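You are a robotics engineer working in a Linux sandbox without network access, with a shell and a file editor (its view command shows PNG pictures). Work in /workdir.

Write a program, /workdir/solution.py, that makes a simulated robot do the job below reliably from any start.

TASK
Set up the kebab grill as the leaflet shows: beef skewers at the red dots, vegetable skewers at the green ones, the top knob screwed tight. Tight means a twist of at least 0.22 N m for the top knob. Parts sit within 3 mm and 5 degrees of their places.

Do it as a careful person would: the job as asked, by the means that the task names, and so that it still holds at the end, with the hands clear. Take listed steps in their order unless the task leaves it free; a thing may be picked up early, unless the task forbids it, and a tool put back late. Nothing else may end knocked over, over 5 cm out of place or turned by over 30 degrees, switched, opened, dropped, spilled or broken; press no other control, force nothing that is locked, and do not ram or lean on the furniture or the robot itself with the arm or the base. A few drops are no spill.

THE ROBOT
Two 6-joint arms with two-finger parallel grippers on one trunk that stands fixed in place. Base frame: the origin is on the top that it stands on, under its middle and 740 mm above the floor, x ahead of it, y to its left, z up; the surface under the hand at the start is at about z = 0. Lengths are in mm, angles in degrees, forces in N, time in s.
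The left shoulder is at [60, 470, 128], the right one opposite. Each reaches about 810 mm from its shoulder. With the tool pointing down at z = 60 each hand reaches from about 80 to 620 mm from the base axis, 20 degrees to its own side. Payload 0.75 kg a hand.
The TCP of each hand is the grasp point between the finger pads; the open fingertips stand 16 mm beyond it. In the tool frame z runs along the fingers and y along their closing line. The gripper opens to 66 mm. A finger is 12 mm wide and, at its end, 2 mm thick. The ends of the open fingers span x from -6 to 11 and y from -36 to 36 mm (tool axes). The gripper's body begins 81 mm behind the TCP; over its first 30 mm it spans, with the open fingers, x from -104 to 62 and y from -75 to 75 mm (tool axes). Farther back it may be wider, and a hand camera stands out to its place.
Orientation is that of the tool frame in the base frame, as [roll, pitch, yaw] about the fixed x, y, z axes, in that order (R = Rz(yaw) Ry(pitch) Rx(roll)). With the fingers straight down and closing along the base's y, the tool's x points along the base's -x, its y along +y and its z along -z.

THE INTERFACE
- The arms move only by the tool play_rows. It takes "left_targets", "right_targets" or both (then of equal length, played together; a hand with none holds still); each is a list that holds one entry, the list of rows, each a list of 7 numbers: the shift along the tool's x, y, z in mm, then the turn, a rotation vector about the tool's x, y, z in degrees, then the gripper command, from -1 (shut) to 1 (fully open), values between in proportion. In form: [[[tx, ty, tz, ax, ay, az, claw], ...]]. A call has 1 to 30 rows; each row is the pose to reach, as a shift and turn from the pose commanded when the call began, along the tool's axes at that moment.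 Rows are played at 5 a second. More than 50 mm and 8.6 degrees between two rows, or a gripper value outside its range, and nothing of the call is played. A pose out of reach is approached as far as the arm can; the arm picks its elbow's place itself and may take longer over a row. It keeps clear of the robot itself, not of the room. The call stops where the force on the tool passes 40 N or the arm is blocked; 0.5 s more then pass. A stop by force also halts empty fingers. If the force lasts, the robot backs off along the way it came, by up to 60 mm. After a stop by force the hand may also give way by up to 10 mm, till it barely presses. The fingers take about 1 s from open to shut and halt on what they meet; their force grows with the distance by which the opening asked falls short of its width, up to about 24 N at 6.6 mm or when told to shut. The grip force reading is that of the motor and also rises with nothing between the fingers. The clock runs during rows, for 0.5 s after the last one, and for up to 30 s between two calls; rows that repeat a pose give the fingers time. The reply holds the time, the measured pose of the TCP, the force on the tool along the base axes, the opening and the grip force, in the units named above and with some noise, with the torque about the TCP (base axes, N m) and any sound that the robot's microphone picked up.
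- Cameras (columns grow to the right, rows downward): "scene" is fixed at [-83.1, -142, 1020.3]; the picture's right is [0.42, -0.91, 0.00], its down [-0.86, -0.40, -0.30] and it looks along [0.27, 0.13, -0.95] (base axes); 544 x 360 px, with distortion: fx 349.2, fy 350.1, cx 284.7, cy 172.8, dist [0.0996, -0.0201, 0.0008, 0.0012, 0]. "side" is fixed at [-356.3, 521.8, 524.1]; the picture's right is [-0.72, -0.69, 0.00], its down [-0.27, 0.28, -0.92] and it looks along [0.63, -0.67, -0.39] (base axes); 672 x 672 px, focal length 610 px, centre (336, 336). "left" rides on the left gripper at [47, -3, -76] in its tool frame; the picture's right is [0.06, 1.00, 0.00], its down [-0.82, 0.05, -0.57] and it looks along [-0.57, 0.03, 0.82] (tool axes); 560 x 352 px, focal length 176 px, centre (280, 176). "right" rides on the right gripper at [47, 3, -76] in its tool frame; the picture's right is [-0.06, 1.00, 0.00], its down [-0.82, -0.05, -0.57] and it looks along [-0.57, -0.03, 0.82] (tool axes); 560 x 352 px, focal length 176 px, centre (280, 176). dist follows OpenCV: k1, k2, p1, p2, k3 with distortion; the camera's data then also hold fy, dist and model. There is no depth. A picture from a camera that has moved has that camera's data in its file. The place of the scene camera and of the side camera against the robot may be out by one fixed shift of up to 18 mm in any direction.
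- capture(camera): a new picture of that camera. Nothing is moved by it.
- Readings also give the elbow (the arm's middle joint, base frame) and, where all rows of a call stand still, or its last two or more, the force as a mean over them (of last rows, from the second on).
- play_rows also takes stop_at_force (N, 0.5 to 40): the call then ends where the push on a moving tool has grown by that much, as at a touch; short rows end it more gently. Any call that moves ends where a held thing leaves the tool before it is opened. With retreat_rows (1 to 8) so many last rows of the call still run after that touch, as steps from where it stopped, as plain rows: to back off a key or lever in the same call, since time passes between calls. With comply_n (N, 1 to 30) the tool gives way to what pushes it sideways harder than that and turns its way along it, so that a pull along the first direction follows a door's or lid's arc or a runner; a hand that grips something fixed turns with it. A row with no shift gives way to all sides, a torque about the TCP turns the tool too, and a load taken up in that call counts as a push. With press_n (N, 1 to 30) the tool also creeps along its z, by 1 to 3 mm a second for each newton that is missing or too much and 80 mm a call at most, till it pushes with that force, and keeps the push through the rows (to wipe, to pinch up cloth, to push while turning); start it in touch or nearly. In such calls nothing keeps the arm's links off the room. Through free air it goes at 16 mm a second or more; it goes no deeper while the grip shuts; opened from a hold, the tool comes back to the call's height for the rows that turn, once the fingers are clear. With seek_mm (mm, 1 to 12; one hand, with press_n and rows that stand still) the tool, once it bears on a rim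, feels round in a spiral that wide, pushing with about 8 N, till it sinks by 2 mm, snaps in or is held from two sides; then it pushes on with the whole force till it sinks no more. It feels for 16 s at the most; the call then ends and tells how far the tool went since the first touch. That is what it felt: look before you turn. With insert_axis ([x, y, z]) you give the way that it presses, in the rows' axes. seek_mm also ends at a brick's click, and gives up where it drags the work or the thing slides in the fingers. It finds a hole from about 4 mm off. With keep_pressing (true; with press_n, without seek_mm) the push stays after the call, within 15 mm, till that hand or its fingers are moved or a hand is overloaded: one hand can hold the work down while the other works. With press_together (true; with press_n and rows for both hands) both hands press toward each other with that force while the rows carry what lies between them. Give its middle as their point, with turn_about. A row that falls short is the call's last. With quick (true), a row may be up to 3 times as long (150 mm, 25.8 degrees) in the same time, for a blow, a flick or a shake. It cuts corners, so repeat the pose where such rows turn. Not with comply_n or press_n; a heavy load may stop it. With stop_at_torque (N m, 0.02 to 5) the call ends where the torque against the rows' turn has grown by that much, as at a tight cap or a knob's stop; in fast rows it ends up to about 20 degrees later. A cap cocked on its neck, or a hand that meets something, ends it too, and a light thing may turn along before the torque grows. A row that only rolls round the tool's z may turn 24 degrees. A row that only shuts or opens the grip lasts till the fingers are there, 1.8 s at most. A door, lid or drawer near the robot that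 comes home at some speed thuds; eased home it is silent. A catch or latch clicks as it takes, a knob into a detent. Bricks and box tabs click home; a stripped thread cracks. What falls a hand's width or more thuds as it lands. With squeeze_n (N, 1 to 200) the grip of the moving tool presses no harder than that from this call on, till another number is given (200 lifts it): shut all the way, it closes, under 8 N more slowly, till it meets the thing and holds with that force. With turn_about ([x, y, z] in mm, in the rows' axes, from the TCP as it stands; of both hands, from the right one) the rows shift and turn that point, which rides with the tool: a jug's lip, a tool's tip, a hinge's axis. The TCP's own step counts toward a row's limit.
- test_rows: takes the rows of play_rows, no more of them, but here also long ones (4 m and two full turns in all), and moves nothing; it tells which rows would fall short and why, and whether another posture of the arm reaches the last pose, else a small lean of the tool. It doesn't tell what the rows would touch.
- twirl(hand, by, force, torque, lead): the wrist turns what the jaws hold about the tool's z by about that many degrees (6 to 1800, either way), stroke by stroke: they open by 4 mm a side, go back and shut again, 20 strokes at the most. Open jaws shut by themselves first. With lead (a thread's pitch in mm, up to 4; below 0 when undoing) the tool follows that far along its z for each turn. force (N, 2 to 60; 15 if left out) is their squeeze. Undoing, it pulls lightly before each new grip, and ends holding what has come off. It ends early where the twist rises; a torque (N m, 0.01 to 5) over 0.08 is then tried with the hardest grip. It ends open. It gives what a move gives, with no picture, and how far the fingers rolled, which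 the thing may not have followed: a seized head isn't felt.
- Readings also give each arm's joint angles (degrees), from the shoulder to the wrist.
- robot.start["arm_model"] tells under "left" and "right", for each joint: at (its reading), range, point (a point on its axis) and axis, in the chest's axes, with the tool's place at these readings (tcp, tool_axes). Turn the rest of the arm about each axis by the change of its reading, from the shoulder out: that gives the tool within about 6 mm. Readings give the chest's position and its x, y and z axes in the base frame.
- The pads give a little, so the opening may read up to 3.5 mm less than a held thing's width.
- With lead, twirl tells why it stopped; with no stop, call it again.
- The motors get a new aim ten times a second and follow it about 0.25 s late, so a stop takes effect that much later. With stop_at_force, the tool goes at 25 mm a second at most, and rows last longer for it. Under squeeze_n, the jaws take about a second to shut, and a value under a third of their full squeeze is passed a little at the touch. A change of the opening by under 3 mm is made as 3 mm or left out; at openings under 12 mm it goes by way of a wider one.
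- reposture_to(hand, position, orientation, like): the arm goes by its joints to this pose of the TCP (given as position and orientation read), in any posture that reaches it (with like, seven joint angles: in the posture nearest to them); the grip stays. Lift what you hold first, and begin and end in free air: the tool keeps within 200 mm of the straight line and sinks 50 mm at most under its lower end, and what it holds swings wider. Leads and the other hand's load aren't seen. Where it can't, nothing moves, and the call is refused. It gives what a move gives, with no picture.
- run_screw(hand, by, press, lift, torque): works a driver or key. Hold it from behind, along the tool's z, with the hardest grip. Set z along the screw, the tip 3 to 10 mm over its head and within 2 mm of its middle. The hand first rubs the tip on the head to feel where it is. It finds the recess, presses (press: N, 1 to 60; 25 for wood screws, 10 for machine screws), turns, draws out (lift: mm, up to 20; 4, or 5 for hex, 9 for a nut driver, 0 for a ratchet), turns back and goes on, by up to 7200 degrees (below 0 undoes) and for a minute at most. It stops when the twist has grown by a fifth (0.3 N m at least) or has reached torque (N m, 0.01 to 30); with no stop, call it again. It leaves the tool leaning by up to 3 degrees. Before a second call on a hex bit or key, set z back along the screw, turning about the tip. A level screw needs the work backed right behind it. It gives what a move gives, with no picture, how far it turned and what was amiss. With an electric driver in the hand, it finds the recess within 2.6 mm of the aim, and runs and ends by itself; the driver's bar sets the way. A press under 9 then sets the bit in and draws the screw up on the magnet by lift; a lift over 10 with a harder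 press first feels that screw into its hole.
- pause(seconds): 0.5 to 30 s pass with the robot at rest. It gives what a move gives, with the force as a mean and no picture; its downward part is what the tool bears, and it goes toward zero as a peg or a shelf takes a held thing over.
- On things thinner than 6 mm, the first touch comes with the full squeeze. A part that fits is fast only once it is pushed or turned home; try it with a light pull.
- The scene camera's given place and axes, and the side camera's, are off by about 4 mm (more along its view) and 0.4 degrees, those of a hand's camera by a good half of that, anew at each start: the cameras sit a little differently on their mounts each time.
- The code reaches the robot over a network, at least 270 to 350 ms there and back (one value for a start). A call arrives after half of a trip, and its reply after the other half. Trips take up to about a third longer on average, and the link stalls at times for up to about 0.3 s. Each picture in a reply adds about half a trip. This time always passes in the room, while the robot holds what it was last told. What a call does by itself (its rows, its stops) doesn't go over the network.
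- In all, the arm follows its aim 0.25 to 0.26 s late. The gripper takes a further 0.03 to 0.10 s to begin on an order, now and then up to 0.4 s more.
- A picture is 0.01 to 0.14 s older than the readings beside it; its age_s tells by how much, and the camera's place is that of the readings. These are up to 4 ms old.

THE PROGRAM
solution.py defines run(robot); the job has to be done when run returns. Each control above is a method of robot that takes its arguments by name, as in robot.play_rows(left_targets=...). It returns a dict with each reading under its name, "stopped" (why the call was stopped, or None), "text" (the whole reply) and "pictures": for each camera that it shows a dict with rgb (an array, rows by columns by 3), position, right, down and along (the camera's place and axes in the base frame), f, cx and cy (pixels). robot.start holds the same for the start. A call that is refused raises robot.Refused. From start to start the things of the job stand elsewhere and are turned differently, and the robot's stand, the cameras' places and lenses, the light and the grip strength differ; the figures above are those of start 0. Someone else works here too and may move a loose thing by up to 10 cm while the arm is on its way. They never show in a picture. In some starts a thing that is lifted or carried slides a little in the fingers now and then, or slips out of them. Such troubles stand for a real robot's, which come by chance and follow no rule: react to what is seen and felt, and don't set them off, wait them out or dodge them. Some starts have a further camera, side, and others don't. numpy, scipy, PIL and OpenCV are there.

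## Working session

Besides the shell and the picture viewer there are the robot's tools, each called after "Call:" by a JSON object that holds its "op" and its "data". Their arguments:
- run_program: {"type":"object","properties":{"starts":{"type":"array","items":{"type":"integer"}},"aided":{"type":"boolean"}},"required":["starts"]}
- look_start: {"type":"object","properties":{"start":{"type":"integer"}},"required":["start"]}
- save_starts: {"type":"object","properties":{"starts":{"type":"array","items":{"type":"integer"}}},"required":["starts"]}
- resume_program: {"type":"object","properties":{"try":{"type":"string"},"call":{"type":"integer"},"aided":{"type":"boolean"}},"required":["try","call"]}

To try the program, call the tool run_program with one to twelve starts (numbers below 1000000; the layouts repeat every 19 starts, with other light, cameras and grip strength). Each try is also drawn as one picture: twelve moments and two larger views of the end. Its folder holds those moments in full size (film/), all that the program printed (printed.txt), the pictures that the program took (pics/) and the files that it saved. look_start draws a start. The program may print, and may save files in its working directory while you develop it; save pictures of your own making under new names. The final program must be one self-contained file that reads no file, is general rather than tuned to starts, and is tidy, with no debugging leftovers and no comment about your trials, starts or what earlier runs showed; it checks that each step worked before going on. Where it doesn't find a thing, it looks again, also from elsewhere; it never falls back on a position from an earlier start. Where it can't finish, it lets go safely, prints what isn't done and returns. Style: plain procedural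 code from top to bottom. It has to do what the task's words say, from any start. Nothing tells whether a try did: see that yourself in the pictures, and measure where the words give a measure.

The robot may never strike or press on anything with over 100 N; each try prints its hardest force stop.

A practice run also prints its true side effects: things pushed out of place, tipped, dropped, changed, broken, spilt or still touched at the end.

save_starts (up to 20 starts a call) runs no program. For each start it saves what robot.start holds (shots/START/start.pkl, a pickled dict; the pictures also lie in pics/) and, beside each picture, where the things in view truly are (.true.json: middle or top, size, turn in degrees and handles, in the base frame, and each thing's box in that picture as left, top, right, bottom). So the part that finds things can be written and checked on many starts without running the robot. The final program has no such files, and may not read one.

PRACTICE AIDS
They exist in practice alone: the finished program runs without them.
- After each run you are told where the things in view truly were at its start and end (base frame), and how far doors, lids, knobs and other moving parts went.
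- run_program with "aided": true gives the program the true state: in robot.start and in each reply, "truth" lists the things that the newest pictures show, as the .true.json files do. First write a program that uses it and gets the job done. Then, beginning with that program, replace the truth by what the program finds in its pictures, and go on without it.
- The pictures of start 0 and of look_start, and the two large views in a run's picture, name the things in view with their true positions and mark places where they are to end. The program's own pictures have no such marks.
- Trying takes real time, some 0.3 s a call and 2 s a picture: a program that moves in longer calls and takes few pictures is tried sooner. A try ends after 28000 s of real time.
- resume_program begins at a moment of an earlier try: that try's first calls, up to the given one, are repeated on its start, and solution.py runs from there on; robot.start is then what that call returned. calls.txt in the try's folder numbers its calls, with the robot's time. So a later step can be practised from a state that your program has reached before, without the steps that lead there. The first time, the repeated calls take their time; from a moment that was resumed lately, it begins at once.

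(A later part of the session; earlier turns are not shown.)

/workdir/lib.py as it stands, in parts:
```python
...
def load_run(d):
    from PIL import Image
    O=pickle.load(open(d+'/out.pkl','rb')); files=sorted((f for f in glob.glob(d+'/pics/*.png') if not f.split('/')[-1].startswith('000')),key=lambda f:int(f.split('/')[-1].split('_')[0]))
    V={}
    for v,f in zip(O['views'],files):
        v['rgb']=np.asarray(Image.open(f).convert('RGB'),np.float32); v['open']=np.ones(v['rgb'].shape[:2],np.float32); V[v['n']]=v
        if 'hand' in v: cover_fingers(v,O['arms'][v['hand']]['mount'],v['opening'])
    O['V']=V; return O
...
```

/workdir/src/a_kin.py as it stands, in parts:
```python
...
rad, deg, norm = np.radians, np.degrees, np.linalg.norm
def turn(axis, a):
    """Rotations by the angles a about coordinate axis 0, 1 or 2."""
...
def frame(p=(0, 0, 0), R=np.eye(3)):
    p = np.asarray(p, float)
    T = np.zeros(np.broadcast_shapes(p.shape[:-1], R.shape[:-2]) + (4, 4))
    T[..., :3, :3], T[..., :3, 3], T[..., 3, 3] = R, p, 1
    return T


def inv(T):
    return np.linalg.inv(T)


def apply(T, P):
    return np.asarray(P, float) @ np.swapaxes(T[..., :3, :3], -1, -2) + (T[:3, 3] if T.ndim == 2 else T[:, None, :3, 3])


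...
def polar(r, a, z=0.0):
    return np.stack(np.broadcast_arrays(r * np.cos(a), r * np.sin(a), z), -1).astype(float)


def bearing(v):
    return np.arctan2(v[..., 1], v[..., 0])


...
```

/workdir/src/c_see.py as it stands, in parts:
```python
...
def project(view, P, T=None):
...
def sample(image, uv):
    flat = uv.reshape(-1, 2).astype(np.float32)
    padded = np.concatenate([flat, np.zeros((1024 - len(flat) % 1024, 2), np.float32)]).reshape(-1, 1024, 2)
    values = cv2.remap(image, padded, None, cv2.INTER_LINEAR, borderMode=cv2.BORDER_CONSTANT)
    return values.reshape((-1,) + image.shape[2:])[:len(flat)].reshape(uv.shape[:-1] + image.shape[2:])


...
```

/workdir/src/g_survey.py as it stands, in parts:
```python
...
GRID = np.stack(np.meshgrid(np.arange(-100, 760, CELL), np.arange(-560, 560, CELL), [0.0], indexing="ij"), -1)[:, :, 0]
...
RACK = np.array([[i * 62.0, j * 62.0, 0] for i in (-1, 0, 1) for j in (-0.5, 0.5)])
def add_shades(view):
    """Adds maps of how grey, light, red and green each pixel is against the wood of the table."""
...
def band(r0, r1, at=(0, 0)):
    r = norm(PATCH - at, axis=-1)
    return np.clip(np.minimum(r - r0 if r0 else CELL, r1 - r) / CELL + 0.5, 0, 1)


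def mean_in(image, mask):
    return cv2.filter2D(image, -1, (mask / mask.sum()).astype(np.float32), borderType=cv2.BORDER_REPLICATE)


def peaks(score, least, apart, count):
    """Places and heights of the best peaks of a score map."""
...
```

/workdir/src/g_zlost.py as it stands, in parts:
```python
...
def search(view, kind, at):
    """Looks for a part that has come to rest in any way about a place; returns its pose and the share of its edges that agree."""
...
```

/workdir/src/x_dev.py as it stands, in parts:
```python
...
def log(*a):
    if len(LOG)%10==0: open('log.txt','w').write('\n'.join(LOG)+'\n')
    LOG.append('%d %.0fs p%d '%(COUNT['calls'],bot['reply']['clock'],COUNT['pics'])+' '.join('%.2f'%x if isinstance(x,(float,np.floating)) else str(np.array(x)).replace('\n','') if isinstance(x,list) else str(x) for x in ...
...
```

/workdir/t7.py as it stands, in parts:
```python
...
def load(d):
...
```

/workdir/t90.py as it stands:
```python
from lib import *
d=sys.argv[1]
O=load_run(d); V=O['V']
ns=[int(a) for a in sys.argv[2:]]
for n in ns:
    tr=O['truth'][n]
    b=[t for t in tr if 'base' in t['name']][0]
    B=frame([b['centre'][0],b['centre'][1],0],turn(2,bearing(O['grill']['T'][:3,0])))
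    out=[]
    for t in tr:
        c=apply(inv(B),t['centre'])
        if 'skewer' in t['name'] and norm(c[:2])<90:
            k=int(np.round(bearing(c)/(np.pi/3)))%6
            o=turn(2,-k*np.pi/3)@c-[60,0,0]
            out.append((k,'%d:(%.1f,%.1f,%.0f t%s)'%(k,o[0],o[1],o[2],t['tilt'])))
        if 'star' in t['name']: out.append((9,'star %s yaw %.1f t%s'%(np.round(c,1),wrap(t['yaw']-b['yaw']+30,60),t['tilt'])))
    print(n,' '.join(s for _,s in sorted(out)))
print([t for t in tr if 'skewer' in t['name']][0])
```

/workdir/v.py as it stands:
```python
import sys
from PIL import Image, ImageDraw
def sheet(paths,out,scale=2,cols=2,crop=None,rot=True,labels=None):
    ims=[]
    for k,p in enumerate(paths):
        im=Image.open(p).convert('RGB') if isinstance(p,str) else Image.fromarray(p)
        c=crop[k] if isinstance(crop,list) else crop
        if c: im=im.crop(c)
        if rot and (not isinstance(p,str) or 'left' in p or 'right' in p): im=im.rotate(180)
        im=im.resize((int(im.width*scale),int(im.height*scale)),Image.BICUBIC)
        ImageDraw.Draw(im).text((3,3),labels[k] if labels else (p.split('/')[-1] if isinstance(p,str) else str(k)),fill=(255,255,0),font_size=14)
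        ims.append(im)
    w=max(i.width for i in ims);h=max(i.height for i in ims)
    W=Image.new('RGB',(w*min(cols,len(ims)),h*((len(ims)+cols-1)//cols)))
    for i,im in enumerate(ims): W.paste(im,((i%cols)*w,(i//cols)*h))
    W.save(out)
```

```bash
cd /workdir && cat > t91.py <<'E'
import glob,pickle,re,sys,numpy as np
def wrap(a,p): return (a+p/2)%p-p/2
for d in sorted(glob.glob('runs/01[24]_*')):
    O=pickle.load(open(d+'/out.pkl','rb')); L=open(d+'/log.txt').read().split('\n')
    gy=np.degrees(np.arctan2(O['grill']['T'][1,0],O['grill']['T'][0,0]))
    out=[]
    for l in L:
        if re.search('hold star|LEFT star|trued|locate star',l):
            n=int(re.search(r' p(\d+) ',l).group(1)); tr=O['truth'].get(n)
            if not tr: continue
            s=[t for t in tr if 'star' in t['name']]
            v=[v for v in O['views'] if v['n']==n][0]
            bel=''
            if 'G1' in v:
                T=v['holder']@np.linalg.inv(v['G1']); bel='bel %.1f'%wrap(np.degrees(np.arctan2(T[1,0],T[0,0]))-gy,60)
            if s and 'locate' not in l: out.append('   p%d true %.1f t%s %s | %s'%(n,wrap(s[0]['yaw']-gy,60),s[0]['tilt'],bel,' '.join(l.split()[3:])))
    print(d); print('\n'.join(out[:5]))
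E
python t91.py
```

```text
runs/012_start0
   p101 true 29.8 t1 bel -0.4 | hold star 0.79 [ 0.2 -0.2 -0.5] [-0.1 0.4 -0.4]
   p102 true 27.8 t0  | LEFT star 1 0.82 [ 0.9 0.4 -0.3] -1.83
runs/012_start21
   p109 true 23.7 t1 bel -6.3 | hold star 0.73 [0.4 0.1 0.7] [-0.1 -0.8 -5.8]
   p110 true 28.7 t0  | LEFT star 1 0.67 [-1.5 -0.1 0.5] -1.45
runs/012_start23
   p97 true -26.9 t0 bel 2.7 | hold star 0.72 [1. 0.7 0.3] [ 0.2 -0.4 2.8]
   p98 true 29.1 t0  | LEFT star 1 0.80 [-0.7 0.4 0.4] -0.91
runs/012_start25
   p103 true -29.3 t0 bel 0.5 | hold star 0.75 [ 0.1 -0.5 -0.2] [0.3 0.6 0.2]
   p104 true 28.7 t0  | LEFT star 1 0.80 [-0.8 -0.1 1.1] -1.11
runs/012_start27
   p92 true 29.3 t0 bel 0.2 | hold star 0.64 [ 0.1 0.4 -0.1] [0.4 0.4 0. ]
   p93 true -22.7 t0  | LEFT star 1 0.61 [0.1 0.1 0.3] 7.70
   p94 true -24.7 t0  | LEFT star 1 0.67 [0. 1.3 0.5] 5.95
   p95 true 29.3 t0  | LEFT star 1 0.60 [-0.6 1.5 0.5] -0.19
runs/012_start32
   p96 true -29.6 t0 bel 0.2 | hold star 0.74 [-0.2 -0.6 -0. ] [ 0.1 -0.1 0. ]
   p97 true 29.4 t0  | LEFT star 1 0.84 [-0.8 0.7 0.4] -1.40
runs/012_start33
   p105 true 23.9 t0 bel -6.4 | hold star 0.75 [ 1.2 0.9 -1.2] [-0.2 -0.1 -6.7]
   p106 true 29.9 t0  | LEFT star 1 0.75 [ 0.6 0.5 -0.3] -0.63
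runs/012_start36
   p101 true -29.9 t0 bel -0.1 | hold star 0.78 [ 0.1 -0.3 -0.8] [ 0.2 0.2 -0.2]
   p102 true 23.1 t0  | LEFT star 1 0.65 [-0.8 0.5 -0.2] -7.57
   p103 true 23.1 t0  | LEFT star 1 0.59 [-0.2 0.2 -0.2] -6.78
   p104 true -26.9 t0  | LEFT star 1 0.68 [-1.5 1.9 -0.2] 3.19
runs/012_start49
   p96 true -29.7 t0 bel 0.4 | hold star 0.81 [-0.2 0.5 0.2] [-0.1 -0.1 0.6]
   p97 true -26.7 t0  | LEFT star 1 0.87 [-0.4 0. 0.5] 3.72
   p98 true -26.7 t0  | LEFT star 1 0.84 [-0.2 -0.1 0.5] 3.60
   p99 true -27.7 t0  | LEFT star 1 0.88 [-0.2 0.4 0.4] 2.53
runs/014_start100

runs/014_start104
   p98 true 29.9 t0 bel 0.3 | hold star 0.82 [-0.6 -0.9 0.2] [0.4 0.2 0.1]
   p99 true 27.9 t0  | LEFT star 1 0.92 [-1.2 0.4 0.4] -1.55
runs/014_start105
   p110 true 25.5 t1 bel -5.3 | hold star 0.79 [-0.3 0.3 1.4] [-0.5 -0.3 -5.4]
   p111 true 28.5 t0  | LEFT star 1 0.85 [-0.5 -0.6 0.5] -1.97
runs/014_start107
   p104 true 29.6 t0 bel -0.3 | hold star 0.74 [-1.2 0. -0.3] [-0.1 1. -0.2]
   p107 true 27.6 t9  | LEFT star 1 0.57 [ 0.3 -0.9 16.2] -5.41
   p110 true -29.4 t0  | LEFT star 1 0.82 [-1. 0.8 0.8] 0.64
   p111 true 28.6 t0  | trued 0.78 [-1.1 0.3 -0.2] -1.80 -2.11
runs/014_start110
   p96 true 24.3 t0 bel -5.4 | hold star 0.73 [ 2.3 -0.5 -0.7] [-0.4 0.4 -5.6]
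   p99 true 26.3 t0  | LEFT star 1 0.74 [ 0.3 -0.7 -0.2] -3.26
   p100 true 26.3 t0  | trued 0.67 [ 1.3 -0.3 1. ] -1.80 -2.77
runs/014_start111
   p105 true 29.7 t0 bel 0.7 | hold star 0.72 [ 2.8 0.6 -2.6] [0.8 0.9 0.6]
   p106 true -18.3 t3 bel 11.8 | hold star 0.62 [ 0.1 -0. 0.4] [ 1.8 4. 11.9]
   p108 true 29.7 t1 bel 0.1 | hold star 0.71 [-0. 0. 0.] [-0.2 0. -0.1]
   p111 true -24.3 t9  | LEFT star 1 0.45 [ 2.9 0.4 16.5] 7.89
   p114 true -18.3 t0  | LEFT star 1 0.43 [ 1.3 1.2 -0.3] 8.94
runs/014_start113
   p109 true -29.7 t0 bel 0.2 | hold star 0.71 [-0.9 0.3 -0.4] [-0.3 0.5 0.2]
   p110 true 29.3 t0  | LEFT star 1 0.78 [0.6 0.7 0.3] -0.75
   p111 true 29.3 t0  | trued 0.67 [-0.6 1.5 0.5] -1.80 0.76
   p112 true 28.3 t0  | trued 0.67 [-0.9 -0.3 -0.2] -3.00 -2.12
runs/014_start115
   p94 true -28.7 t0 bel 1.1 | hold star 0.67 [ 0.1 0.2 -0. ] [0.1 0.9 1.1]
   p95 true 29.3 t0  | LEFT star 1 0.69 [ 0.7 0.5 -0.1] -0.65
   p96 true 29.3 t0  | trued 0.75 [ 0.6 -0.3 0.3] -1.80 -1.05
runs/014_start121
   p99 true 22.8 t1 bel -7.7 | hold star 0.72 [0.6 0.1 0.7] [-0.1 -0.9 -7.8]
   p100 true 28.8 t0  | LEFT star 1 0.79 [-1.4 0.1 0.8] -1.57
```

```bash
cd /workdir && cat > t92.py <<'E'
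import glob,re
for d in sorted(glob.glob('runs/01[234]_*')):
    L=open(d+'/log.txt').read().split('\n'); on=False; out=[]
    for l in L:
        if 'hold star' in l: on=True; out.append('| H(%s)'%l.split('[')[-1].strip(']').split()[-1])
        elif on and '  at ' in l:
            m=re.search(r'at (\S+) \[(.*?)\] \[(.*?)\]',l); p=m.group(2).split(); out.append('%.0f>%s(%s,%s)'%(float(m.group(1)),p[2],p[0],p[1]))
        elif on and 'wiggle' in l: out.append('w'+l.split()[5][:4])
        elif on and 'LEFT star' in l: out.append('LEFT '+' '.join(l.split()[-2:])); break
    print(d[5:],' '.join(out))
E
python t92.py
```

```text
012_start0 | H(-0.4) 38>36.3(-1.7,-1.8) 21>31.9(-0.5,-0.4) w22.2 21>19.5(0.6,0.6) 7>5.5(0.9,0.3) -7>-0.1(0.6,0.6) 0>3.(0.6,0.6) LEFT -0.3] -1.83
012_start21 | H(-5.8) 38>35.1(-1.3,-0.4) 21>31.7(-0.1,1.3) w31.9 w20.8 21>19.8(-0.4,-0.8) 7>5.(-0.4,-0.2) -7>0.2(-0.1,-0.5) 0>3.(-0.7,-0.6) LEFT 0.5] -1.45
012_start23 | H(2.8) 38>39.8(0.,-0.1) 21>22.4(-0.7,-0.2) 7>6.5(-0.9,-0.3) -7>0.9(-0.7,-0.1) 0>2.9(-0.5,-0.2) LEFT 0.4] -0.91
012_start25 | H(0.2) 38>37.6(-0.5,1.) 21>24.3(-0.4,-0.7) 7>7.4(-0.3,-0.4) -7>0.4(-0.2,-0.1) 0>7.8(-0.3,-1.) LEFT 1.1] -1.11
012_start27 | H(0.) 38>37.5(0.3,-1.1) 21>20.5(0.1,-0.) 7>6.2(0.1,0.2) -7>0.1(-0.1,-0.1) 0>2.6(0.3,0.3) LEFT 0.3] 7.70
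012_start32 | H(0.) 38>36.7(0.9,0.6) 21>19.3(-0.2,0.) 7>4.9(-0.4,0.2) -7>-0.(-0.4,0.2) 0>5.6(-1.5,-0.2) LEFT 0.4] -1.40
012_start33 | H(-6.7) 38>38.9(0.8,-0.9) 21>31.4(0.8,-0.6) w21.5 21>19.1(0.4,0.7) 7>5.1(0.7,0.9) -7>-1.(0.9,1.) 0>3.(0.5,1.) LEFT -0.3] -0.63
012_start36 | H(-0.2) 38>37.3(-0.2,1.) 21>18.9(0.2,-0.3) 7>6.2(0.1,-0.4) -7>-1.(0.6,-0.3) 0>3.1(0.1,-0.6) LEFT -0.2] -7.57
012_start49 | H(0.6) 38>42.4(0.3,0.3) 21>18.9(-0.3,-0.2) 7>4.8(-0.4,-0.) -7>0.2(-0.4,-0.2) 0>3.(-0.4,-0.) LEFT 0.5] 3.72
013_start20 
013_start26 | H(-0.1) 38>36.6(2.4,-0.5) 21>19.9(-1.4,0.2) 7>5.5(-1.6,-0.7) -7>0.9(-1.5,-0.6) 0>3.1(-0.9,-1.3) LEFT 0.9] -1.84
013_start29 
013_start34 | H(-4.7) 38>38.8(0.8,0.2) 21>31.7(-0.5,0.3) w31.8 w21.9 21>21.6(-1.,2.5) 7>8.3(-1.2,2.5) -7>-0.2(-0.7,2.1) 0>2.9(-1.2,2.2) LEFT ] -2.33
013_start35 
013_start38 | H(-0.1) 38>37.7(-0.1,1.2) 21>32.4(0.1,-1.3) w32.7 w23.7 21>19.6(1.6,-0.2) 7>6.(1.3,-0.2) -7>0.7(1.6,-0.3) 0>2.7(1.1,0.1) LEFT 1.2] -1.48
013_start41 | H(0.1) 38>34.8(-1.1,0.3) 21>21.2(-0.6,-0.7) 7>6.6(-0.,-1.2) -7>0.5(-0.1,-1.2) 0>3.(0.1,-1.2) LEFT 1.2] -2.04
013_start43 
013_start44 | H(0.2) 38>37.2(-0.7,0.1) 21>32.1(0.,0.3) w23.8 21>20.4(-0.9,1.) 7>7.4(-0.6,1.2) -7>0.3(0.2,1.7) 0>3.7(-0.5,1.3) LEFT -0.1] -1.66
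014_start100 
014_start104 | H(0.1) 38>37.5(-0.6,0.) 21>20.9(-0.3,-0.4) 7>6.2(-0.6,-0.2) -7>-0.3(-0.2,-0.1) 0>3.1(-0.3,-0.1) LEFT 0.4] -1.55
014_start105 | H(-5.4) 38>37.3(0.2,0.4) 21>32.8(0.,0.4) w32.8 w33.0 w24.9 21>20.8(-0.3,-1.) 7>7.5(-0.4,-0.8) -7>1.2(-0.8,-0.8) 0>2.9(-0.8,-1.4) LEFT 0.5] -1.97
014_start107 | H(-0.2) 38>35.7(-0.1,1.) 21>24.5(-0.4,-0.2) 7>20.(0.,-0.6) -7>19.(0.5,-0.5) 0>3.3(0.2,0.) LEFT 16.2] -5.41
014_start110 | H(-5.6) 38>37.3(0.3,1.9) 21>31.4(2.1,-1.5) w31.3 w31.4 w25.8 21>25.7(-0.2,0.2) 7>17.9(-1.5,0.9) -7>17.1(-0.9,0.6) 0>3.4(-0.7,0.) LEFT -0.2] -3.26
014_start111 | H(0.6) 38>36.8(0.3,-0.9) 21>31.(-0.5,0.) w27.2 21>27.3(1.3,1.4) 7>26.8(1.7,0.8) w26.5 w24.8 w24.6 w24.3 46>45.5(-0.4,-0.2) | H(11.9) | H(-0.1) 38>37.5(0.3,0.5) 21>31.(0.3,-0.2) w27.4 21>27.5(1.4,0.2) 7>27.(2.1,-0.5) w26.8 w26.8 w26.6 w21.6 7>18.2(3.1,-1.3) -7>17.5(3.3,-1.7) 0>3.1(0.3,-0.1) LEFT 16.5] 7.89
014_start113 | H(0.2) 38>39.2(0.3,-0.2) 21>31.8(-0.3,-0.3) w31.4 w23.1 21>20.5(1.7,1.7) 7>6.5(1.8,1.6) -7>-0.5(1.6,1.5) 0>3.8(0.7,2.) LEFT 0.3] -0.75
014_start115 | H(1.1) 38>37.1(0.7,0.1) 21>32.4(-0.1,0.3) w32.5 w23.9 21>19.3(-0.2,1.9) 7>7.1(-0.4,1.7) -7>0.3(0.,1.9) 0>2.9(-0.3,1.6) LEFT -0.1] -0.65
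014_start121 | H(-7.8) 38>38.8(0.6,-0.4) 21>20.7(-0.,0.1) 7>6.7(-0.7,0.5) -7>0.9(-0.7,0.4) 0>2.8(-1.9,0.1) LEFT 0.8] -1.57
```

```bash
cd /workdir && grep -E "handle|hold star|LEFT star" runs/014_start107/log.txt | cut -c1-120; python t90.py runs/014_start107 101 104 105 106 107 110 | head -6; grep -E "handle|hold star|LEFT star" runs/014_start110/log.txt | cut -c1-120;  python t90.py runs/014_start110 93 96 97 98 99 | head -5; python t90.py runs/014_start111 105 106 108 109 110 111 | head -6
```

```text
464 1059s p93 handle 3 0.76 [ 1.3  6.9 -0.2]
464 1059s p93 handle 1 0.60 [-2.7  5.2 -0.1]
464 1059s p93 handle 5 0.79 [ 7.   2.9 -0. ]
484 1097s p97 handle 3 0.73 [0.7 6.7 0. ]
484 1097s p97 handle 1 0.61 [6.  5.3 0. ]
502 1134s p101 handle 3 1.00 [ 1.   5.3 -0.2]
502 1134s p101 handle 1 0.83 [-1.7  6.4  0.1]
502 1134s p101 handle 5 0.91 [-1.   7.  -0.3]
502 1134s p101 handle 2 1.00 [-0.9  5.2  0.2]
502 1134s p101 handle 0 0.74 [ 0.6  7.5 -0. ]
502 1134s p101 handle 4 0.95 [ 2.   4.7 -0.4]
515 1166s p104 hold star 0.74 [-1.2  0.  -0.3] [-0.1  1.  -0.2]
532 1207s p107 LEFT star 1 0.57 [ 0.3 -0.9 16.2] -5.41
547 1240s p110 LEFT star 1 0.82 [-1.   0.8  0.8] 0.64
101 0:(0.0,3.6,155 t2) 1:(-1.1,3.5,155 t2) 2:(-0.7,2.3,155 t2) 3:(1.0,2.5,155 t2) 4:(1.3,1.4,155 t2) 5:(-0.2,3.1,155 t2) star [201.6  85.5   8. ] yaw -29.0 t0
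104 0:(0.0,3.6,155 t2) 1:(-1.1,3.5,155 t2) 2:(-0.7,2.3,155 t2) 3:(1.0,2.5,155 t2) 4:(1.3,1.4,155 t2) 5:(-0.2,3.1,155 t2) star [  0.   1. 275.] yaw -30.0 t0
105 0:(1.0,-2.5,155 t2) 1:(-0.2,4.0,155 t2) 2:(1.8,-1.5,155 t1) 3:(1.0,-3.5,155 t2) 4:(0.6,-3.5,155 t2) 5:(0.4,-1.8,155 t2) star [  0.   0. 248.] yaw 28.0 t10
106 0:(1.0,-2.5,155 t2) 1:(-0.2,4.0,155 t3) 2:(1.8,-1.5,155 t1) 3:(1.0,-3.5,155 t2) 4:(0.6,-3.5,155 t2) 5:(0.4,-1.8,155 t2) star [  0.   0. 248.] yaw 28.0 t10
107 0:(1.0,-2.5,155 t2) 1:(1.2,3.7,155 t3) 2:(1.8,-1.5,155 t1) 3:(1.0,-3.5,155 t2) 4:(0.6,-3.5,155 t2) 5:(1.2,-2.3,155 t2) star [  0.   0. 248.] yaw 28.0 t9
110 0:(1.0,1.5,155 t1) 1:(-0.6,2.7,155 t2) 2:(0.2,1.8,155 t2) 3:(2.0,1.5,155 t2) 4:(0.4,0.9,155 t2) 5:(-0.7,2.3,155 t1) star [ -1.   0. 230.] yaw -29.0 t0
481 1082s p93 handle 5 0.60 [-4.3  3.6 -0. ]
481 1082s p93 handle 3 0.00 [0. 0. 0.]
481 1082s p93 handle 1 0.00 [0. 0. 0.]
481 1082s p93 handle 2 0.74 [-3.5  5.3 -0.2]
481 1082s p93 handle 0 0.78 [-1.8  5.8 -0.1]
481 1082s p93 handle 4 0.75 [2.3 6.3 0.1]
494 1111s p96 hold star 0.73 [ 2.3 -0.5 -0.7] [-0.4  0.4 -5.6]
515 1163s p99 LEFT star 1 0.74 [ 0.3 -0.7 -0.2] -3.26
93 0:(-1.4,1.6,155 t2) 1:(0.2,1.6,155 t2) 2:(-1.8,1.8,155 t2) 3:(1.2,2.6,155 t2) 4:(1.2,1.7,155 t2) 5:(-1.8,1.8,155 t2) star [307.   65.1   8. ] yaw 27.0 t0
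96 0:(-1.4,1.6,155 t2) 1:(0.2,1.6,155 t2) 2:(-1.8,1.8,155 t2) 3:(1.2,2.6,155 t2) 4:(1.2,1.7,155 t2) 5:(-1.8,1.8,155 t2) star [  1.   -2.6 274. ] yaw 25.0 t0
97 0:(-1.4,1.6,155 t2) 1:(0.2,1.6,155 t2) 2:(-1.0,2.4,155 t2) 3:(0.3,3.0,155 t2) 4:(1.2,1.7,155 t2) 5:(0.2,0.8,155 t1) star [  0.  -0. 232.] yaw -27.0 t5
98 0:(-1.4,1.6,155 t2) 1:(0.2,1.6,155 t2) 2:(-1.0,2.4,155 t2) 3:(0.3,3.0,155 t2) 4:(1.2,1.7,155 t2) 5:(-0.4,1.6,155 t1) star [  0.  -0. 231.] yaw -27.0 t5
99 0:(-0.8,-2.0,155 t1) 1:(0.5,-1.4,155 t1) 2:(-0.6,0.2,155 t1) 3:(0.0,-0.1,155 t1) 4:(1.4,-0.3,155 t1) 5:(-0.8,-1.2,155 t2) star [ -0.4  -0.9 230. ] yaw 27.0 t0
105 0:(0.1,3.0,155 t2) 1:(-0.2,3.4,155 t2) 2:(1.2,3.0,155 t2) 3:(1.1,3.1,155 t2) 4:(0.4,2.6,155 t2) 5:(-0.1,2.5,155 t3) star [ -1.6  -3.2 274. ] yaw -30.0 t0
106 0:(2.6,-1.7,155 t2) 1:(-0.2,3.4,155 t2) 2:(3.6,0.9,155 t2) 3:(4.6,-1.5,155 t2) 4:(-1.0,-2.2,155 t2) 5:(2.0,-2.8,155 t2) star [ -2.9  -1.3 277. ] yaw -18.0 t3
108 0:(2.6,-1.7,155 t2) 1:(-0.2,3.4,155 t2) 2:(3.6,0.9,155 t2) 3:(4.6,-1.5,155 t2) 4:(-1.0,-2.2,155 t2) 5:(2.0,-2.8,155 t2) star [ -3.   -0.3 275. ] yaw -30.0 t1
109 0:(3.0,-4.7,155 t4) 1:(-0.8,4.2,155 t3) 2:(1.9,7.1,155 t4) 3:(4.6,-1.5,155 t3) 4:(-1.6,-6.4,155 t4) 5:(3.9,-5.8,155 t4) star [ -0.   0. 248.] yaw -25.0 t9
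110 0:(3.0,-4.7,155 t4) 1:(-0.8,4.2,155 t3) 2:(1.5,6.2,155 t4) 3:(4.6,-1.5,155 t3) 4:(-1.6,-6.4,155 t4) 5:(3.9,-5.8,155 t4) star [ -0.   0. 248.] yaw -25.0 t9
111 0:(3.0,-4.7,155 t3) 1:(-0.8,4.2,155 t3) 2:(1.6,3.9,155 t2) 3:(4.6,-1.5,155 t3) 4:(-1.6,-6.4,155 t3) 5:(3.0,-5.4,155 t4) star [ -0.   0. 248.] yaw -24.0 t9
```

```bash
cd /workdir && cat > t93.py <<'E'
import glob,pickle,re,sys,numpy as np
def wrap(a,p): return (a+p/2)%p-p/2
rows=[]
for d in sorted(glob.glob('runs/0[01]*_*')):
    try: O=pickle.load(open(d+'/out.pkl','rb')); L=open(d+'/log.txt').read().split('\n')
    except Exception: continue
    if 'truth' not in O: continue
    for l in L:
        if 'hold star' in l:
            m=re.search(r' p(\d+) ',l)
            if not m: continue
            n=int(m.group(1)); tr=O['truth'].get(n)
            if not tr: continue
            s=[t for t in tr if 'star' in t['name']]
            v=[v for v in O['views'] if v['n']==n]
            if not s or not v or 'G1' not in v[0]: continue
            v=v[0]
            T=v['holder']@np.linalg.inv(v['G1']); by=np.degrees(np.arctan2(T[1,0],T[0,0]))
            ty=s[0]['yaw']; fine=ty+wrap(by+30-ty,60)
            cl=np.degrees(np.arctan2(v['holder'][1,1],v['holder'][0,1]))
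            dy=float(l.split('[')[-1].strip(']').split()[-1])
            print(d[5:],'true yaw',ty,'fine %.1f'%fine,'closing-rel %.1f'%((cl-fine)%180),'before %.1f'%((cl-fine+dy)%180),'turned',dy,'opening',v['opening'],'tilt %.0f'%np.degrees(np.arccos(-v['holder'][2,2])))
E
python t93.py
```

```text
009_start23 true yaw -113.0 fine -113.1 closing-rel 155.2 before 150.2 turned -5.0 opening 23.6 tilt 19
009_start23 true yaw -109.0 fine -108.9 closing-rel 156.3 before 155.2 turned -1.1 opening 23.6 tilt 21
009_start23 true yaw -108.0 fine -108.0 closing-rel 156.7 before 156.3 turned -0.4 opening 23.6 tilt 18
009_start33 true yaw 71.0 fine 70.6 closing-rel 156.9 before 150.2 turned -6.7 opening 23.5 tilt 20
009_start35 true yaw -37.0 fine -36.4 closing-rel 90.1 before 90.1 turned -0.0 opening 25.2 tilt 20
009_start35 true yaw -36.0 fine -36.3 closing-rel 90.4 before 90.2 turned -0.2 opening 25.2 tilt 21
009_start35 true yaw -36.0 fine -36.4 closing-rel 90.3 before 90.3 turned -0.0 opening 25.2 tilt 23
012_start0 true yaw 91.0 fine 90.9 closing-rel 140.0 before 139.6 turned -0.4 opening 25.2 tilt 20
012_start21 true yaw -132.0 fine -132.0 closing-rel 155.3 before 149.5 turned -5.8 opening 23.6 tilt 19
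012_start23 true yaw -105.0 fine -105.3 closing-rel 157.8 before 160.6 turned 2.8 opening 23.6 tilt 21
012_start25 true yaw -66.0 fine -66.2 closing-rel 89.9 before 90.1 turned 0.2 opening 25.2 tilt 20
012_start27 true yaw -37.0 fine -36.1 closing-rel 80.1 before 80.1 turned 0.0 opening 24.9 tilt 20
012_start32 true yaw -60.0 fine -60.1 closing-rel 90.2 before 90.2 turned 0.0 opening 25.3 tilt 20
012_start33 true yaw 71.0 fine 70.7 closing-rel 157.0 before 150.3 turned -6.7 opening 23.5 tilt 20
012_start36 true yaw -40.0 fine -40.2 closing-rel 60.3 before 60.1 turned -0.2 opening 24.3 tilt 20
012_start49 true yaw -142.0 fine -142.0 closing-rel 29.8 before 30.4 turned 0.6 opening 24.1 tilt 20
013_start26 true yaw -90.0 fine -90.0 closing-rel 90.4 before 90.3 turned -0.1 opening 25.3 tilt 20
013_start34 true yaw -132.0 fine -130.8 closing-rel 154.9 before 150.2 turned -4.7 opening 23.4 tilt 20
013_start38 true yaw 91.0 fine 91.0 closing-rel 140.5 before 140.4 turned -0.1 opening 25.2 tilt 20
013_start41 true yaw 155.0 fine 155.8 closing-rel 89.9 before 90.0 turned 0.1 opening 25.5 tilt 20
013_start44 true yaw -66.0 fine -66.4 closing-rel 90.4 before 90.6 turned 0.2 opening 25.2 tilt 19
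014_start104 true yaw 105.0 fine 105.4 closing-rel 159.8 before 159.9 turned 0.1 opening 23.4 tilt 20
014_start105 true yaw 102.0 fine 101.2 closing-rel 155.6 before 150.2 turned -5.4 opening 23.6 tilt 19
014_start107 true yaw -150.0 fine -149.9 closing-rel 150.2 before 150.0 turned -0.2 opening 24.6 tilt 20
014_start110 true yaw -132.0 fine -131.7 closing-rel 155.7 before 150.1 turned -5.6 opening 23.6 tilt 21
014_start111 true yaw -37.0 fine -36.0 closing-rel 79.3 before 79.9 turned 0.6 opening 24.8 tilt 20
014_start111 true yaw -25.0 fine -24.9 closing-rel 67.4 before 79.3 turned 11.9 opening 23.6 tilt 21
014_start111 true yaw -37.0 fine -36.6 closing-rel 67.4 before 67.3 turned -0.1 opening 23.6 tilt 25
014_start113 true yaw -21.0 fine -21.1 closing-rel 39.4 before 39.6 turned 0.2 opening 25.2 tilt 20
014_start115 true yaw 28.0 fine 27.7 closing-rel 158.6 before 159.7 turned 1.1 opening 23.5 tilt 20
014_start121 true yaw -97.0 fine -97.5 closing-rel 158.0 before 150.2 turned -7.8 opening 23.7 tilt 20
```

```bash
cd /workdir && cat > t94.py <<'E'
import glob,pickle,re,sys,numpy as np
from lib import *
rows=[]
for d in sorted(glob.glob('runs/01[24]_*')):
    if d.endswith('100'): continue
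    O=pickle.load(open(d+'/out.pkl','rb')); L=open(d+'/log.txt').read().split('\n')
    for l in L:
        if 'hold star' in l: break
        m=re.search(r' p(\d+) handle (\d) (\S+) \[(.*)\]',l)
        if not m: continue
        n,k,share,est=int(m.group(1)),int(m.group(2)),float(m.group(3)),np.array(m.group(4).split(),float)
        tr=O['truth'].get(n); b=[t for t in tr if 'base' in t['name']]
        if not b: continue
        b=b[0]; B=frame([b['centre'][0],b['centre'][1],0],turn(2,bearing(O['grill']['T'][:3,0])))
        v=[v for v in O['views'] if v['n']==n][0]
        for t in tr:
            o=turn(2,-k*np.pi/3)@apply(inv(B),t['centre'])-[60,0,0]
            if 'skewer' in t['name'] and norm(o[:2])<15:
                w=v['T'][:3,3]-apply(O['grill']['T'],polar(60,k*np.pi/3,235))
                rows.append((share,norm(est[:2]-1.9*o[:2]),norm(w),deg(np.arcsin(w[2]/norm(w))),k%2))
R=np.array(rows); print(len(R))
for a,b in ((0,.01),(.01,.5),(.5,.6),(.6,.7),(.7,.8),(.8,1.1)):
    s=R[(R[:,0]>=a)&(R[:,0]<b)]; print('share',a,b,len(s),np.percentile(s[:,1],[50,80,100]) if len(s) else '')
for a,b in ((0,40),(40,50),(50,60),(60,70),(70,80),(80,91)):
    s=R[(R[:,3]>=a)&(R[:,3]<b)]; print('elev',a,b,len(s),np.percentile(s[:,1],[50,80,100]) if len(s) else '',s[:,0].mean(),s[:,2].mean())
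E
python t94.py
```

```text
169
share 0 0.01 8 [6.51 7.77 8.52]
share 0.01 0.5 4 [ 7.54 10.39 10.95]
share 0.5 0.6 18 [ 1.97  5.53 10.66]
share 0.6 0.7 35 [1.39 4.54 9.19]
share 0.7 0.8 54 [2.11 2.96 7.07]
share 0.8 1.1 50 [1.54 2.3  4.72]
elev 0 40 2 [1.07 1.45 1.7 ] 0.81 192.5288036698751
elev 40 50 37 [1.64 4.62 7.1 ] 0.742972972972973 223.0944595142402
elev 50 60 39 [ 1.49  3.7  10.66] 0.702051282051282 195.84403620677705
elev 60 70 49 [ 2.12  3.68 10.95] 0.689795918367347 175.5056796733491
elev 70 80 35 [1.43 2.95 8.52] 0.665142857142857 172.91603483568363
elev 80 91 7 [3.45 3.99 9.19] 0.6485714285714286 188.79209767528306
```

```bash
cd /workdir
grep -h "TROUBLE" runs/01[24]_*/log.txt | grep -v "start111" | cut -d' ' -f4- | sort | uniq -c | sort -rn | head -20; for d in runs/01[24]_*; do echo $d $(grep -m1 "isn't where it was" $d/log.txt); done; cat t83.py; cat dry.py | head -60
```

```text
      8 TROUBLE there is no room to take the star
      7 TROUBLE the beef skewer isn't found
      3 TROUBLE the beef skewer isn't where it was
      2 TROUBLE there is no room to take the beef skewer
      2 TROUBLE the cup isn't where it was
      2 TROUBLE the collar isn't where it was
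      2 TROUBLE a move was stopped in row 8 (right hand): the held thing left the tool; the commanded pose is now the measured one
      2 TROUBLE a move was stopped in row 7 (right hand): the held thing left the tool; the commanded pose is now the measured one
      1 TROUBLE the star isn't where it was
      1 TROUBLE the star isn't seen on its seat
      1 TROUBLE the star isn't found
      1 TROUBLE the star doesn't stay in its place
      1 TROUBLE the knob isn't where it was
      1 TROUBLE the beef skewer isn't in the fingers
      1 TROUBLE a move was stopped in row 8 (left hand): the held thing left the tool; the commanded pose is now the measured one
      1 TROUBLE a move was stopped in row 6 (left hand): the held thing left the tool; the commanded pose is now the measured one
runs/012_start0
runs/012_start21
runs/012_start23
runs/012_start25
runs/012_start27
runs/012_start32
runs/012_start33
runs/012_start36
runs/012_start49
runs/014_start100 58 201s p21 TROUBLE the collar isn't where it was
runs/014_start104 124 352s p28 TROUBLE the cup isn't where it was
runs/014_start105 56 190s p20 TROUBLE the collar isn't where it was
runs/014_start107 155 417s p32 TROUBLE the cup isn't where it was
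runs/014_start110 530 1199s p102 TROUBLE the knob isn't where it was
runs/014_start111 1034 2598s p233 TROUBLE the star isn't where it was
runs/014_start113
runs/014_start115
runs/014_start121
from lib import *
for s,miss in ((20,(211,-90)),(43,(290,-184))):
    d='runs/013_start%d'%s; O=load_run(d); V=O['V']
    S=pickle.loads(O['states'][min(O['states'])]); posts.clear(); posts.update(S['posts']); grill.update(S['grill']); arms.update(S['arms'])
    parts[:]=[p for p in S['parts'] if p['kind'] not in('cup','knob')]
    for p in S['parts']:
        if p['kind'] in('cup','knob'): posts.pop(p['name'])
    views=[v for n,v in V.items() if n<=20 and 'sight' in v and v['sight'] is not None]
    scene=[v for n,v in V.items() if n<=20 and 'hand' not in v][-1]
    heat={}
    for v in [scene]+views: add_heat(heat,v)
    H=vacant(heat['cup'][0]/(heat['cup'][1]+.2))
    for at,height in peaks(H,.15,40,12):
        shown=best_views(views,'cup',on_table(at)); T,share=locate(shown,'cup',on_table(at),12) if shown else (on_table(at),0)
        print(s,at[:2],'%.2f'%height,[v['n'] for v in shown],'%.2f'%share,T[:2,3])
exec(open('t28.py').read().split("if __name__")[0])
OUT=[]
def log(*a):
    if a[0]=='MOUNT': OUT.append('%s:%s%d%s/%d'%(a[1][:2],a[3][0],round(a[5]),a[6][0],a[4]))
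    if a[0]=='bring' and not a[1]: OUT.append('FREE')
    if a[0]=='TROUBLE': OUT.append('TROUBLE %s'%a[1]); raise Exception(a[1])
    if a[0]=='peer': OUT.append('(%.1f %d %.2f)'%(a[2],a[3],a[5]))
    if a[0] in('PINCH','PUT DOWN'): OUT.append(str(a))
    if a[0]=='range': OUT.append('range %d'%(a[2]-a[1]))
def checkpoint(t): pass
locate=lambda v,k,T,*a,**kw:(T.reshape(-1,4,4)[0],1.0)
measure_hold=lambda h,p,v:None
sight_skewer=lambda *a:None
fit_base=lambda v,s,t=0:True
holding=lambda h,p:True
sits_well=lambda p,k:on_seat(p,k)
_fo=foot_of
foot_of=lambda h,p,s:np.maximum(_fo(h,p,s),[-99,-99,0])
_watch=watch
def watch(h,p):
    v=_watch(h,p)
    if v is None: OUT.append('(NONE)')
    return v
_sd=screw_down
def screw_down(p):
    try: _sd(p)
    except RuntimeError as e: OUT.append(str(e)[-12:]); p['tight']=True
if __name__=='__main__':
  for s in map(int,sys.argv[1:]):
    R=setup(s); OUT.clear(); t0=time.time()
    if not any(p['kind']=='star' for p in parts): add_part('star',frame([560,170,0]))
    try: assemble(); finish()
    except Exception as e:
        import traceback; OUT.append(traceback.format_exc()[-600:])
    print(s,' '.join(OUT),'sim %.0f cpu %.0fs'%(R.clock,time.time()-t0),flush=True)
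```

```bash
cd /workdir && cat > t95.py <<'E'
from lib import *
def skewer_scores2(views):
    sums = 0
    for view in views:
        image = np.dstack([add_shades(dict(view))["shades"][..., 2:] * view["open"][..., None], view["open"]])
        sums = sums + np.mean([sample(image, project(view, GRID + [0, 0, z])) for z in np.arange(50, 195, 12)], 0)
    return sums[..., :2] / (sums[..., 2:] + 0.2)
def spot(food):
    food=food.max(-1)
    food = mean_in(food, band(0, 6)) - 0.7 * mean_in(food, band(22, 34))
    yaws = rad(np.arange(0, 180, 3))
    racks = np.array([mean_in(food, sum(band(0, 3, p[:2]) for p in RACK @ turn(2, a).T)) for a in yaws])
    found = peaks(racks.max(0), 0.0, 30, 2)
    return frame(found[0][0], turn(2, yaws[np.argmax(racks.max((1, 2)))])),[round(f[1],2) for f in found]
for d in sys.argv[1:]:
    O=load_run(d); V=O['V']
    views=[v for n,v in V.items() if n<=22 and v.get('sight') is not None]
    scene=[v for n,v in V.items() if n<=views[-1]['n']+2 and 'hand' not in v][-1]
    tr=O['truth'].get(scene['n'])
    if not tr: print(d,'no truth'); continue
    true=np.array([t['centre'] for t in tr if 'skewer' in t['name']]); kinds=np.array(['veg' in t['name'] for t in tr if 'skewer' in t['name']])
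    out=[]
    for vs in ([scene],[scene]+views,[scene]+views[::3]):
        t0=time.time(); food=skewer_scores2(vs); rack,hs=spot(food); P=apply(rack,RACK)
        f=np.array([food[norm(GRID-p,axis=-1)<7].mean(0) for p in P]); o=np.argsort(f[:,1]-f[:,0]); P=P[o]; f=f[o]
        D=norm((P[:,None]-true)[...,:2],axis=-1); k=D.argmin(1)
        out.append('err %.0f ok %d margin %.2f %s %.1fs'%(D.min(1).max(),(kinds[k]==(np.arange(6)>2)).sum(),np.diff(f[:,1]-f[:,0])[2],hs,time.time()-t0))
    print(d[5:],' | '.join(out),flush=True)
E
(python t95.py runs/014_* > /tmp/o1 &  python t95.py runs/012_* > /tmp/o2; wait; cat /tmp/o1 /tmp/o2)
```

```text
014_start100 err 48 ok 3 margin 0.04 [0.36, 0.35] 1.2s | err 4 ok 6 margin 0.67 [0.43, 0.34] 3.7s | err 5 ok 6 margin 0.88 [0.43, 0.32] 2.1s
014_start104 err 7 ok 6 margin 1.15 [0.47, 0.38] 0.8s | err 6 ok 6 margin 0.86 [0.49, 0.35] 3.5s | err 6 ok 6 margin 0.84 [0.5, 0.35] 1.7s
014_start105 err 6 ok 6 margin 1.15 [0.47, 0.33] 0.9s | err 8 ok 6 margin 0.52 [0.45, 0.34] 3.2s | err 6 ok 6 margin 0.06 [0.4, 0.32] 1.6s
014_start107 err 5 ok 6 margin 0.89 [0.5, 0.35] 0.9s | err 4 ok 6 margin 0.90 [0.5, 0.36] 3.3s | err 4 ok 6 margin 1.08 [0.51, 0.37] 1.6s
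014_start110 err 10 ok 6 margin 1.07 [0.44, 0.34] 1.1s | err 7 ok 6 margin 0.64 [0.45, 0.32] 3.9s | err 5 ok 6 margin 0.56 [0.44, 0.31] 1.6s
014_start111 err 3 ok 6 margin 1.08 [0.52, 0.36] 0.9s | err 3 ok 6 margin 0.89 [0.49, 0.35] 3.6s | err 5 ok 6 margin 0.85 [0.51, 0.37] 2.0s
014_start113 err 10 ok 6 margin 0.52 [0.45, 0.37] 0.9s | err 5 ok 6 margin 1.01 [0.49, 0.35] 3.7s | err 7 ok 6 margin 1.00 [0.5, 0.37] 1.8s
014_start115 err 12 ok 6 margin 1.16 [0.49, 0.35] 0.8s | err 10 ok 6 margin 0.45 [0.44, 0.31] 3.9s | err 10 ok 6 margin 0.72 [0.44, 0.31] 1.8s
014_start121 err 12 ok 6 margin 0.75 [0.44, 0.35] 0.9s | err 10 ok 6 margin 0.57 [0.47, 0.35] 3.9s | err 12 ok 6 margin 0.33 [0.41, 0.31] 1.8s
012_start0 err 2 ok 6 margin 1.04 [0.44, 0.31] 1.3s | err 6 ok 6 margin 0.67 [0.45, 0.34] 3.8s | err 7 ok 6 margin 1.23 [0.47, 0.37] 1.8s
012_start21 err 13 ok 6 margin 0.99 [0.45, 0.34] 0.7s | err 5 ok 6 margin 1.04 [0.5, 0.35] 4.2s | err 11 ok 6 margin 1.14 [0.54, 0.38] 1.8s
012_start23 err 9 ok 6 margin 1.02 [0.47, 0.36] 0.9s | err 9 ok 6 margin 0.45 [0.44, 0.32] 3.2s | err 10 ok 6 margin 0.54 [0.48, 0.37] 1.6s
012_start25 err 7 ok 6 margin 1.09 [0.51, 0.34] 1.0s | err 6 ok 6 margin 1.00 [0.52, 0.37] 3.5s | err 6 ok 6 margin 0.91 [0.53, 0.37] 1.6s
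012_start27 err 4 ok 6 margin 1.21 [0.51, 0.36] 1.1s | err 4 ok 6 margin 1.00 [0.49, 0.36] 3.9s | err 5 ok 6 margin 1.00 [0.51, 0.38] 1.6s
012_start32 err 4 ok 6 margin 1.11 [0.46, 0.32] 0.9s | err 3 ok 6 margin 0.96 [0.49, 0.36] 3.8s | err 3 ok 6 margin 0.97 [0.48, 0.37] 2.3s
012_start33 err 7 ok 6 margin 1.20 [0.56, 0.39] 0.9s | err 6 ok 6 margin 0.70 [0.5, 0.37] 3.8s | err 6 ok 6 margin 0.76 [0.53, 0.38] 2.1s
012_start36 err 6 ok 6 margin 1.05 [0.5, 0.34] 0.8s | err 4 ok 6 margin 1.00 [0.52, 0.37] 3.6s | err 4 ok 6 margin 1.15 [0.52, 0.37] 2.0s
012_start49 err 6 ok 6 margin 1.23 [0.56, 0.38] 1.0s | err 8 ok 6 margin 0.48 [0.47, 0.34] 4.1s | err 7 ok 6 margin 1.22 [0.53, 0.39] 2.0s
```

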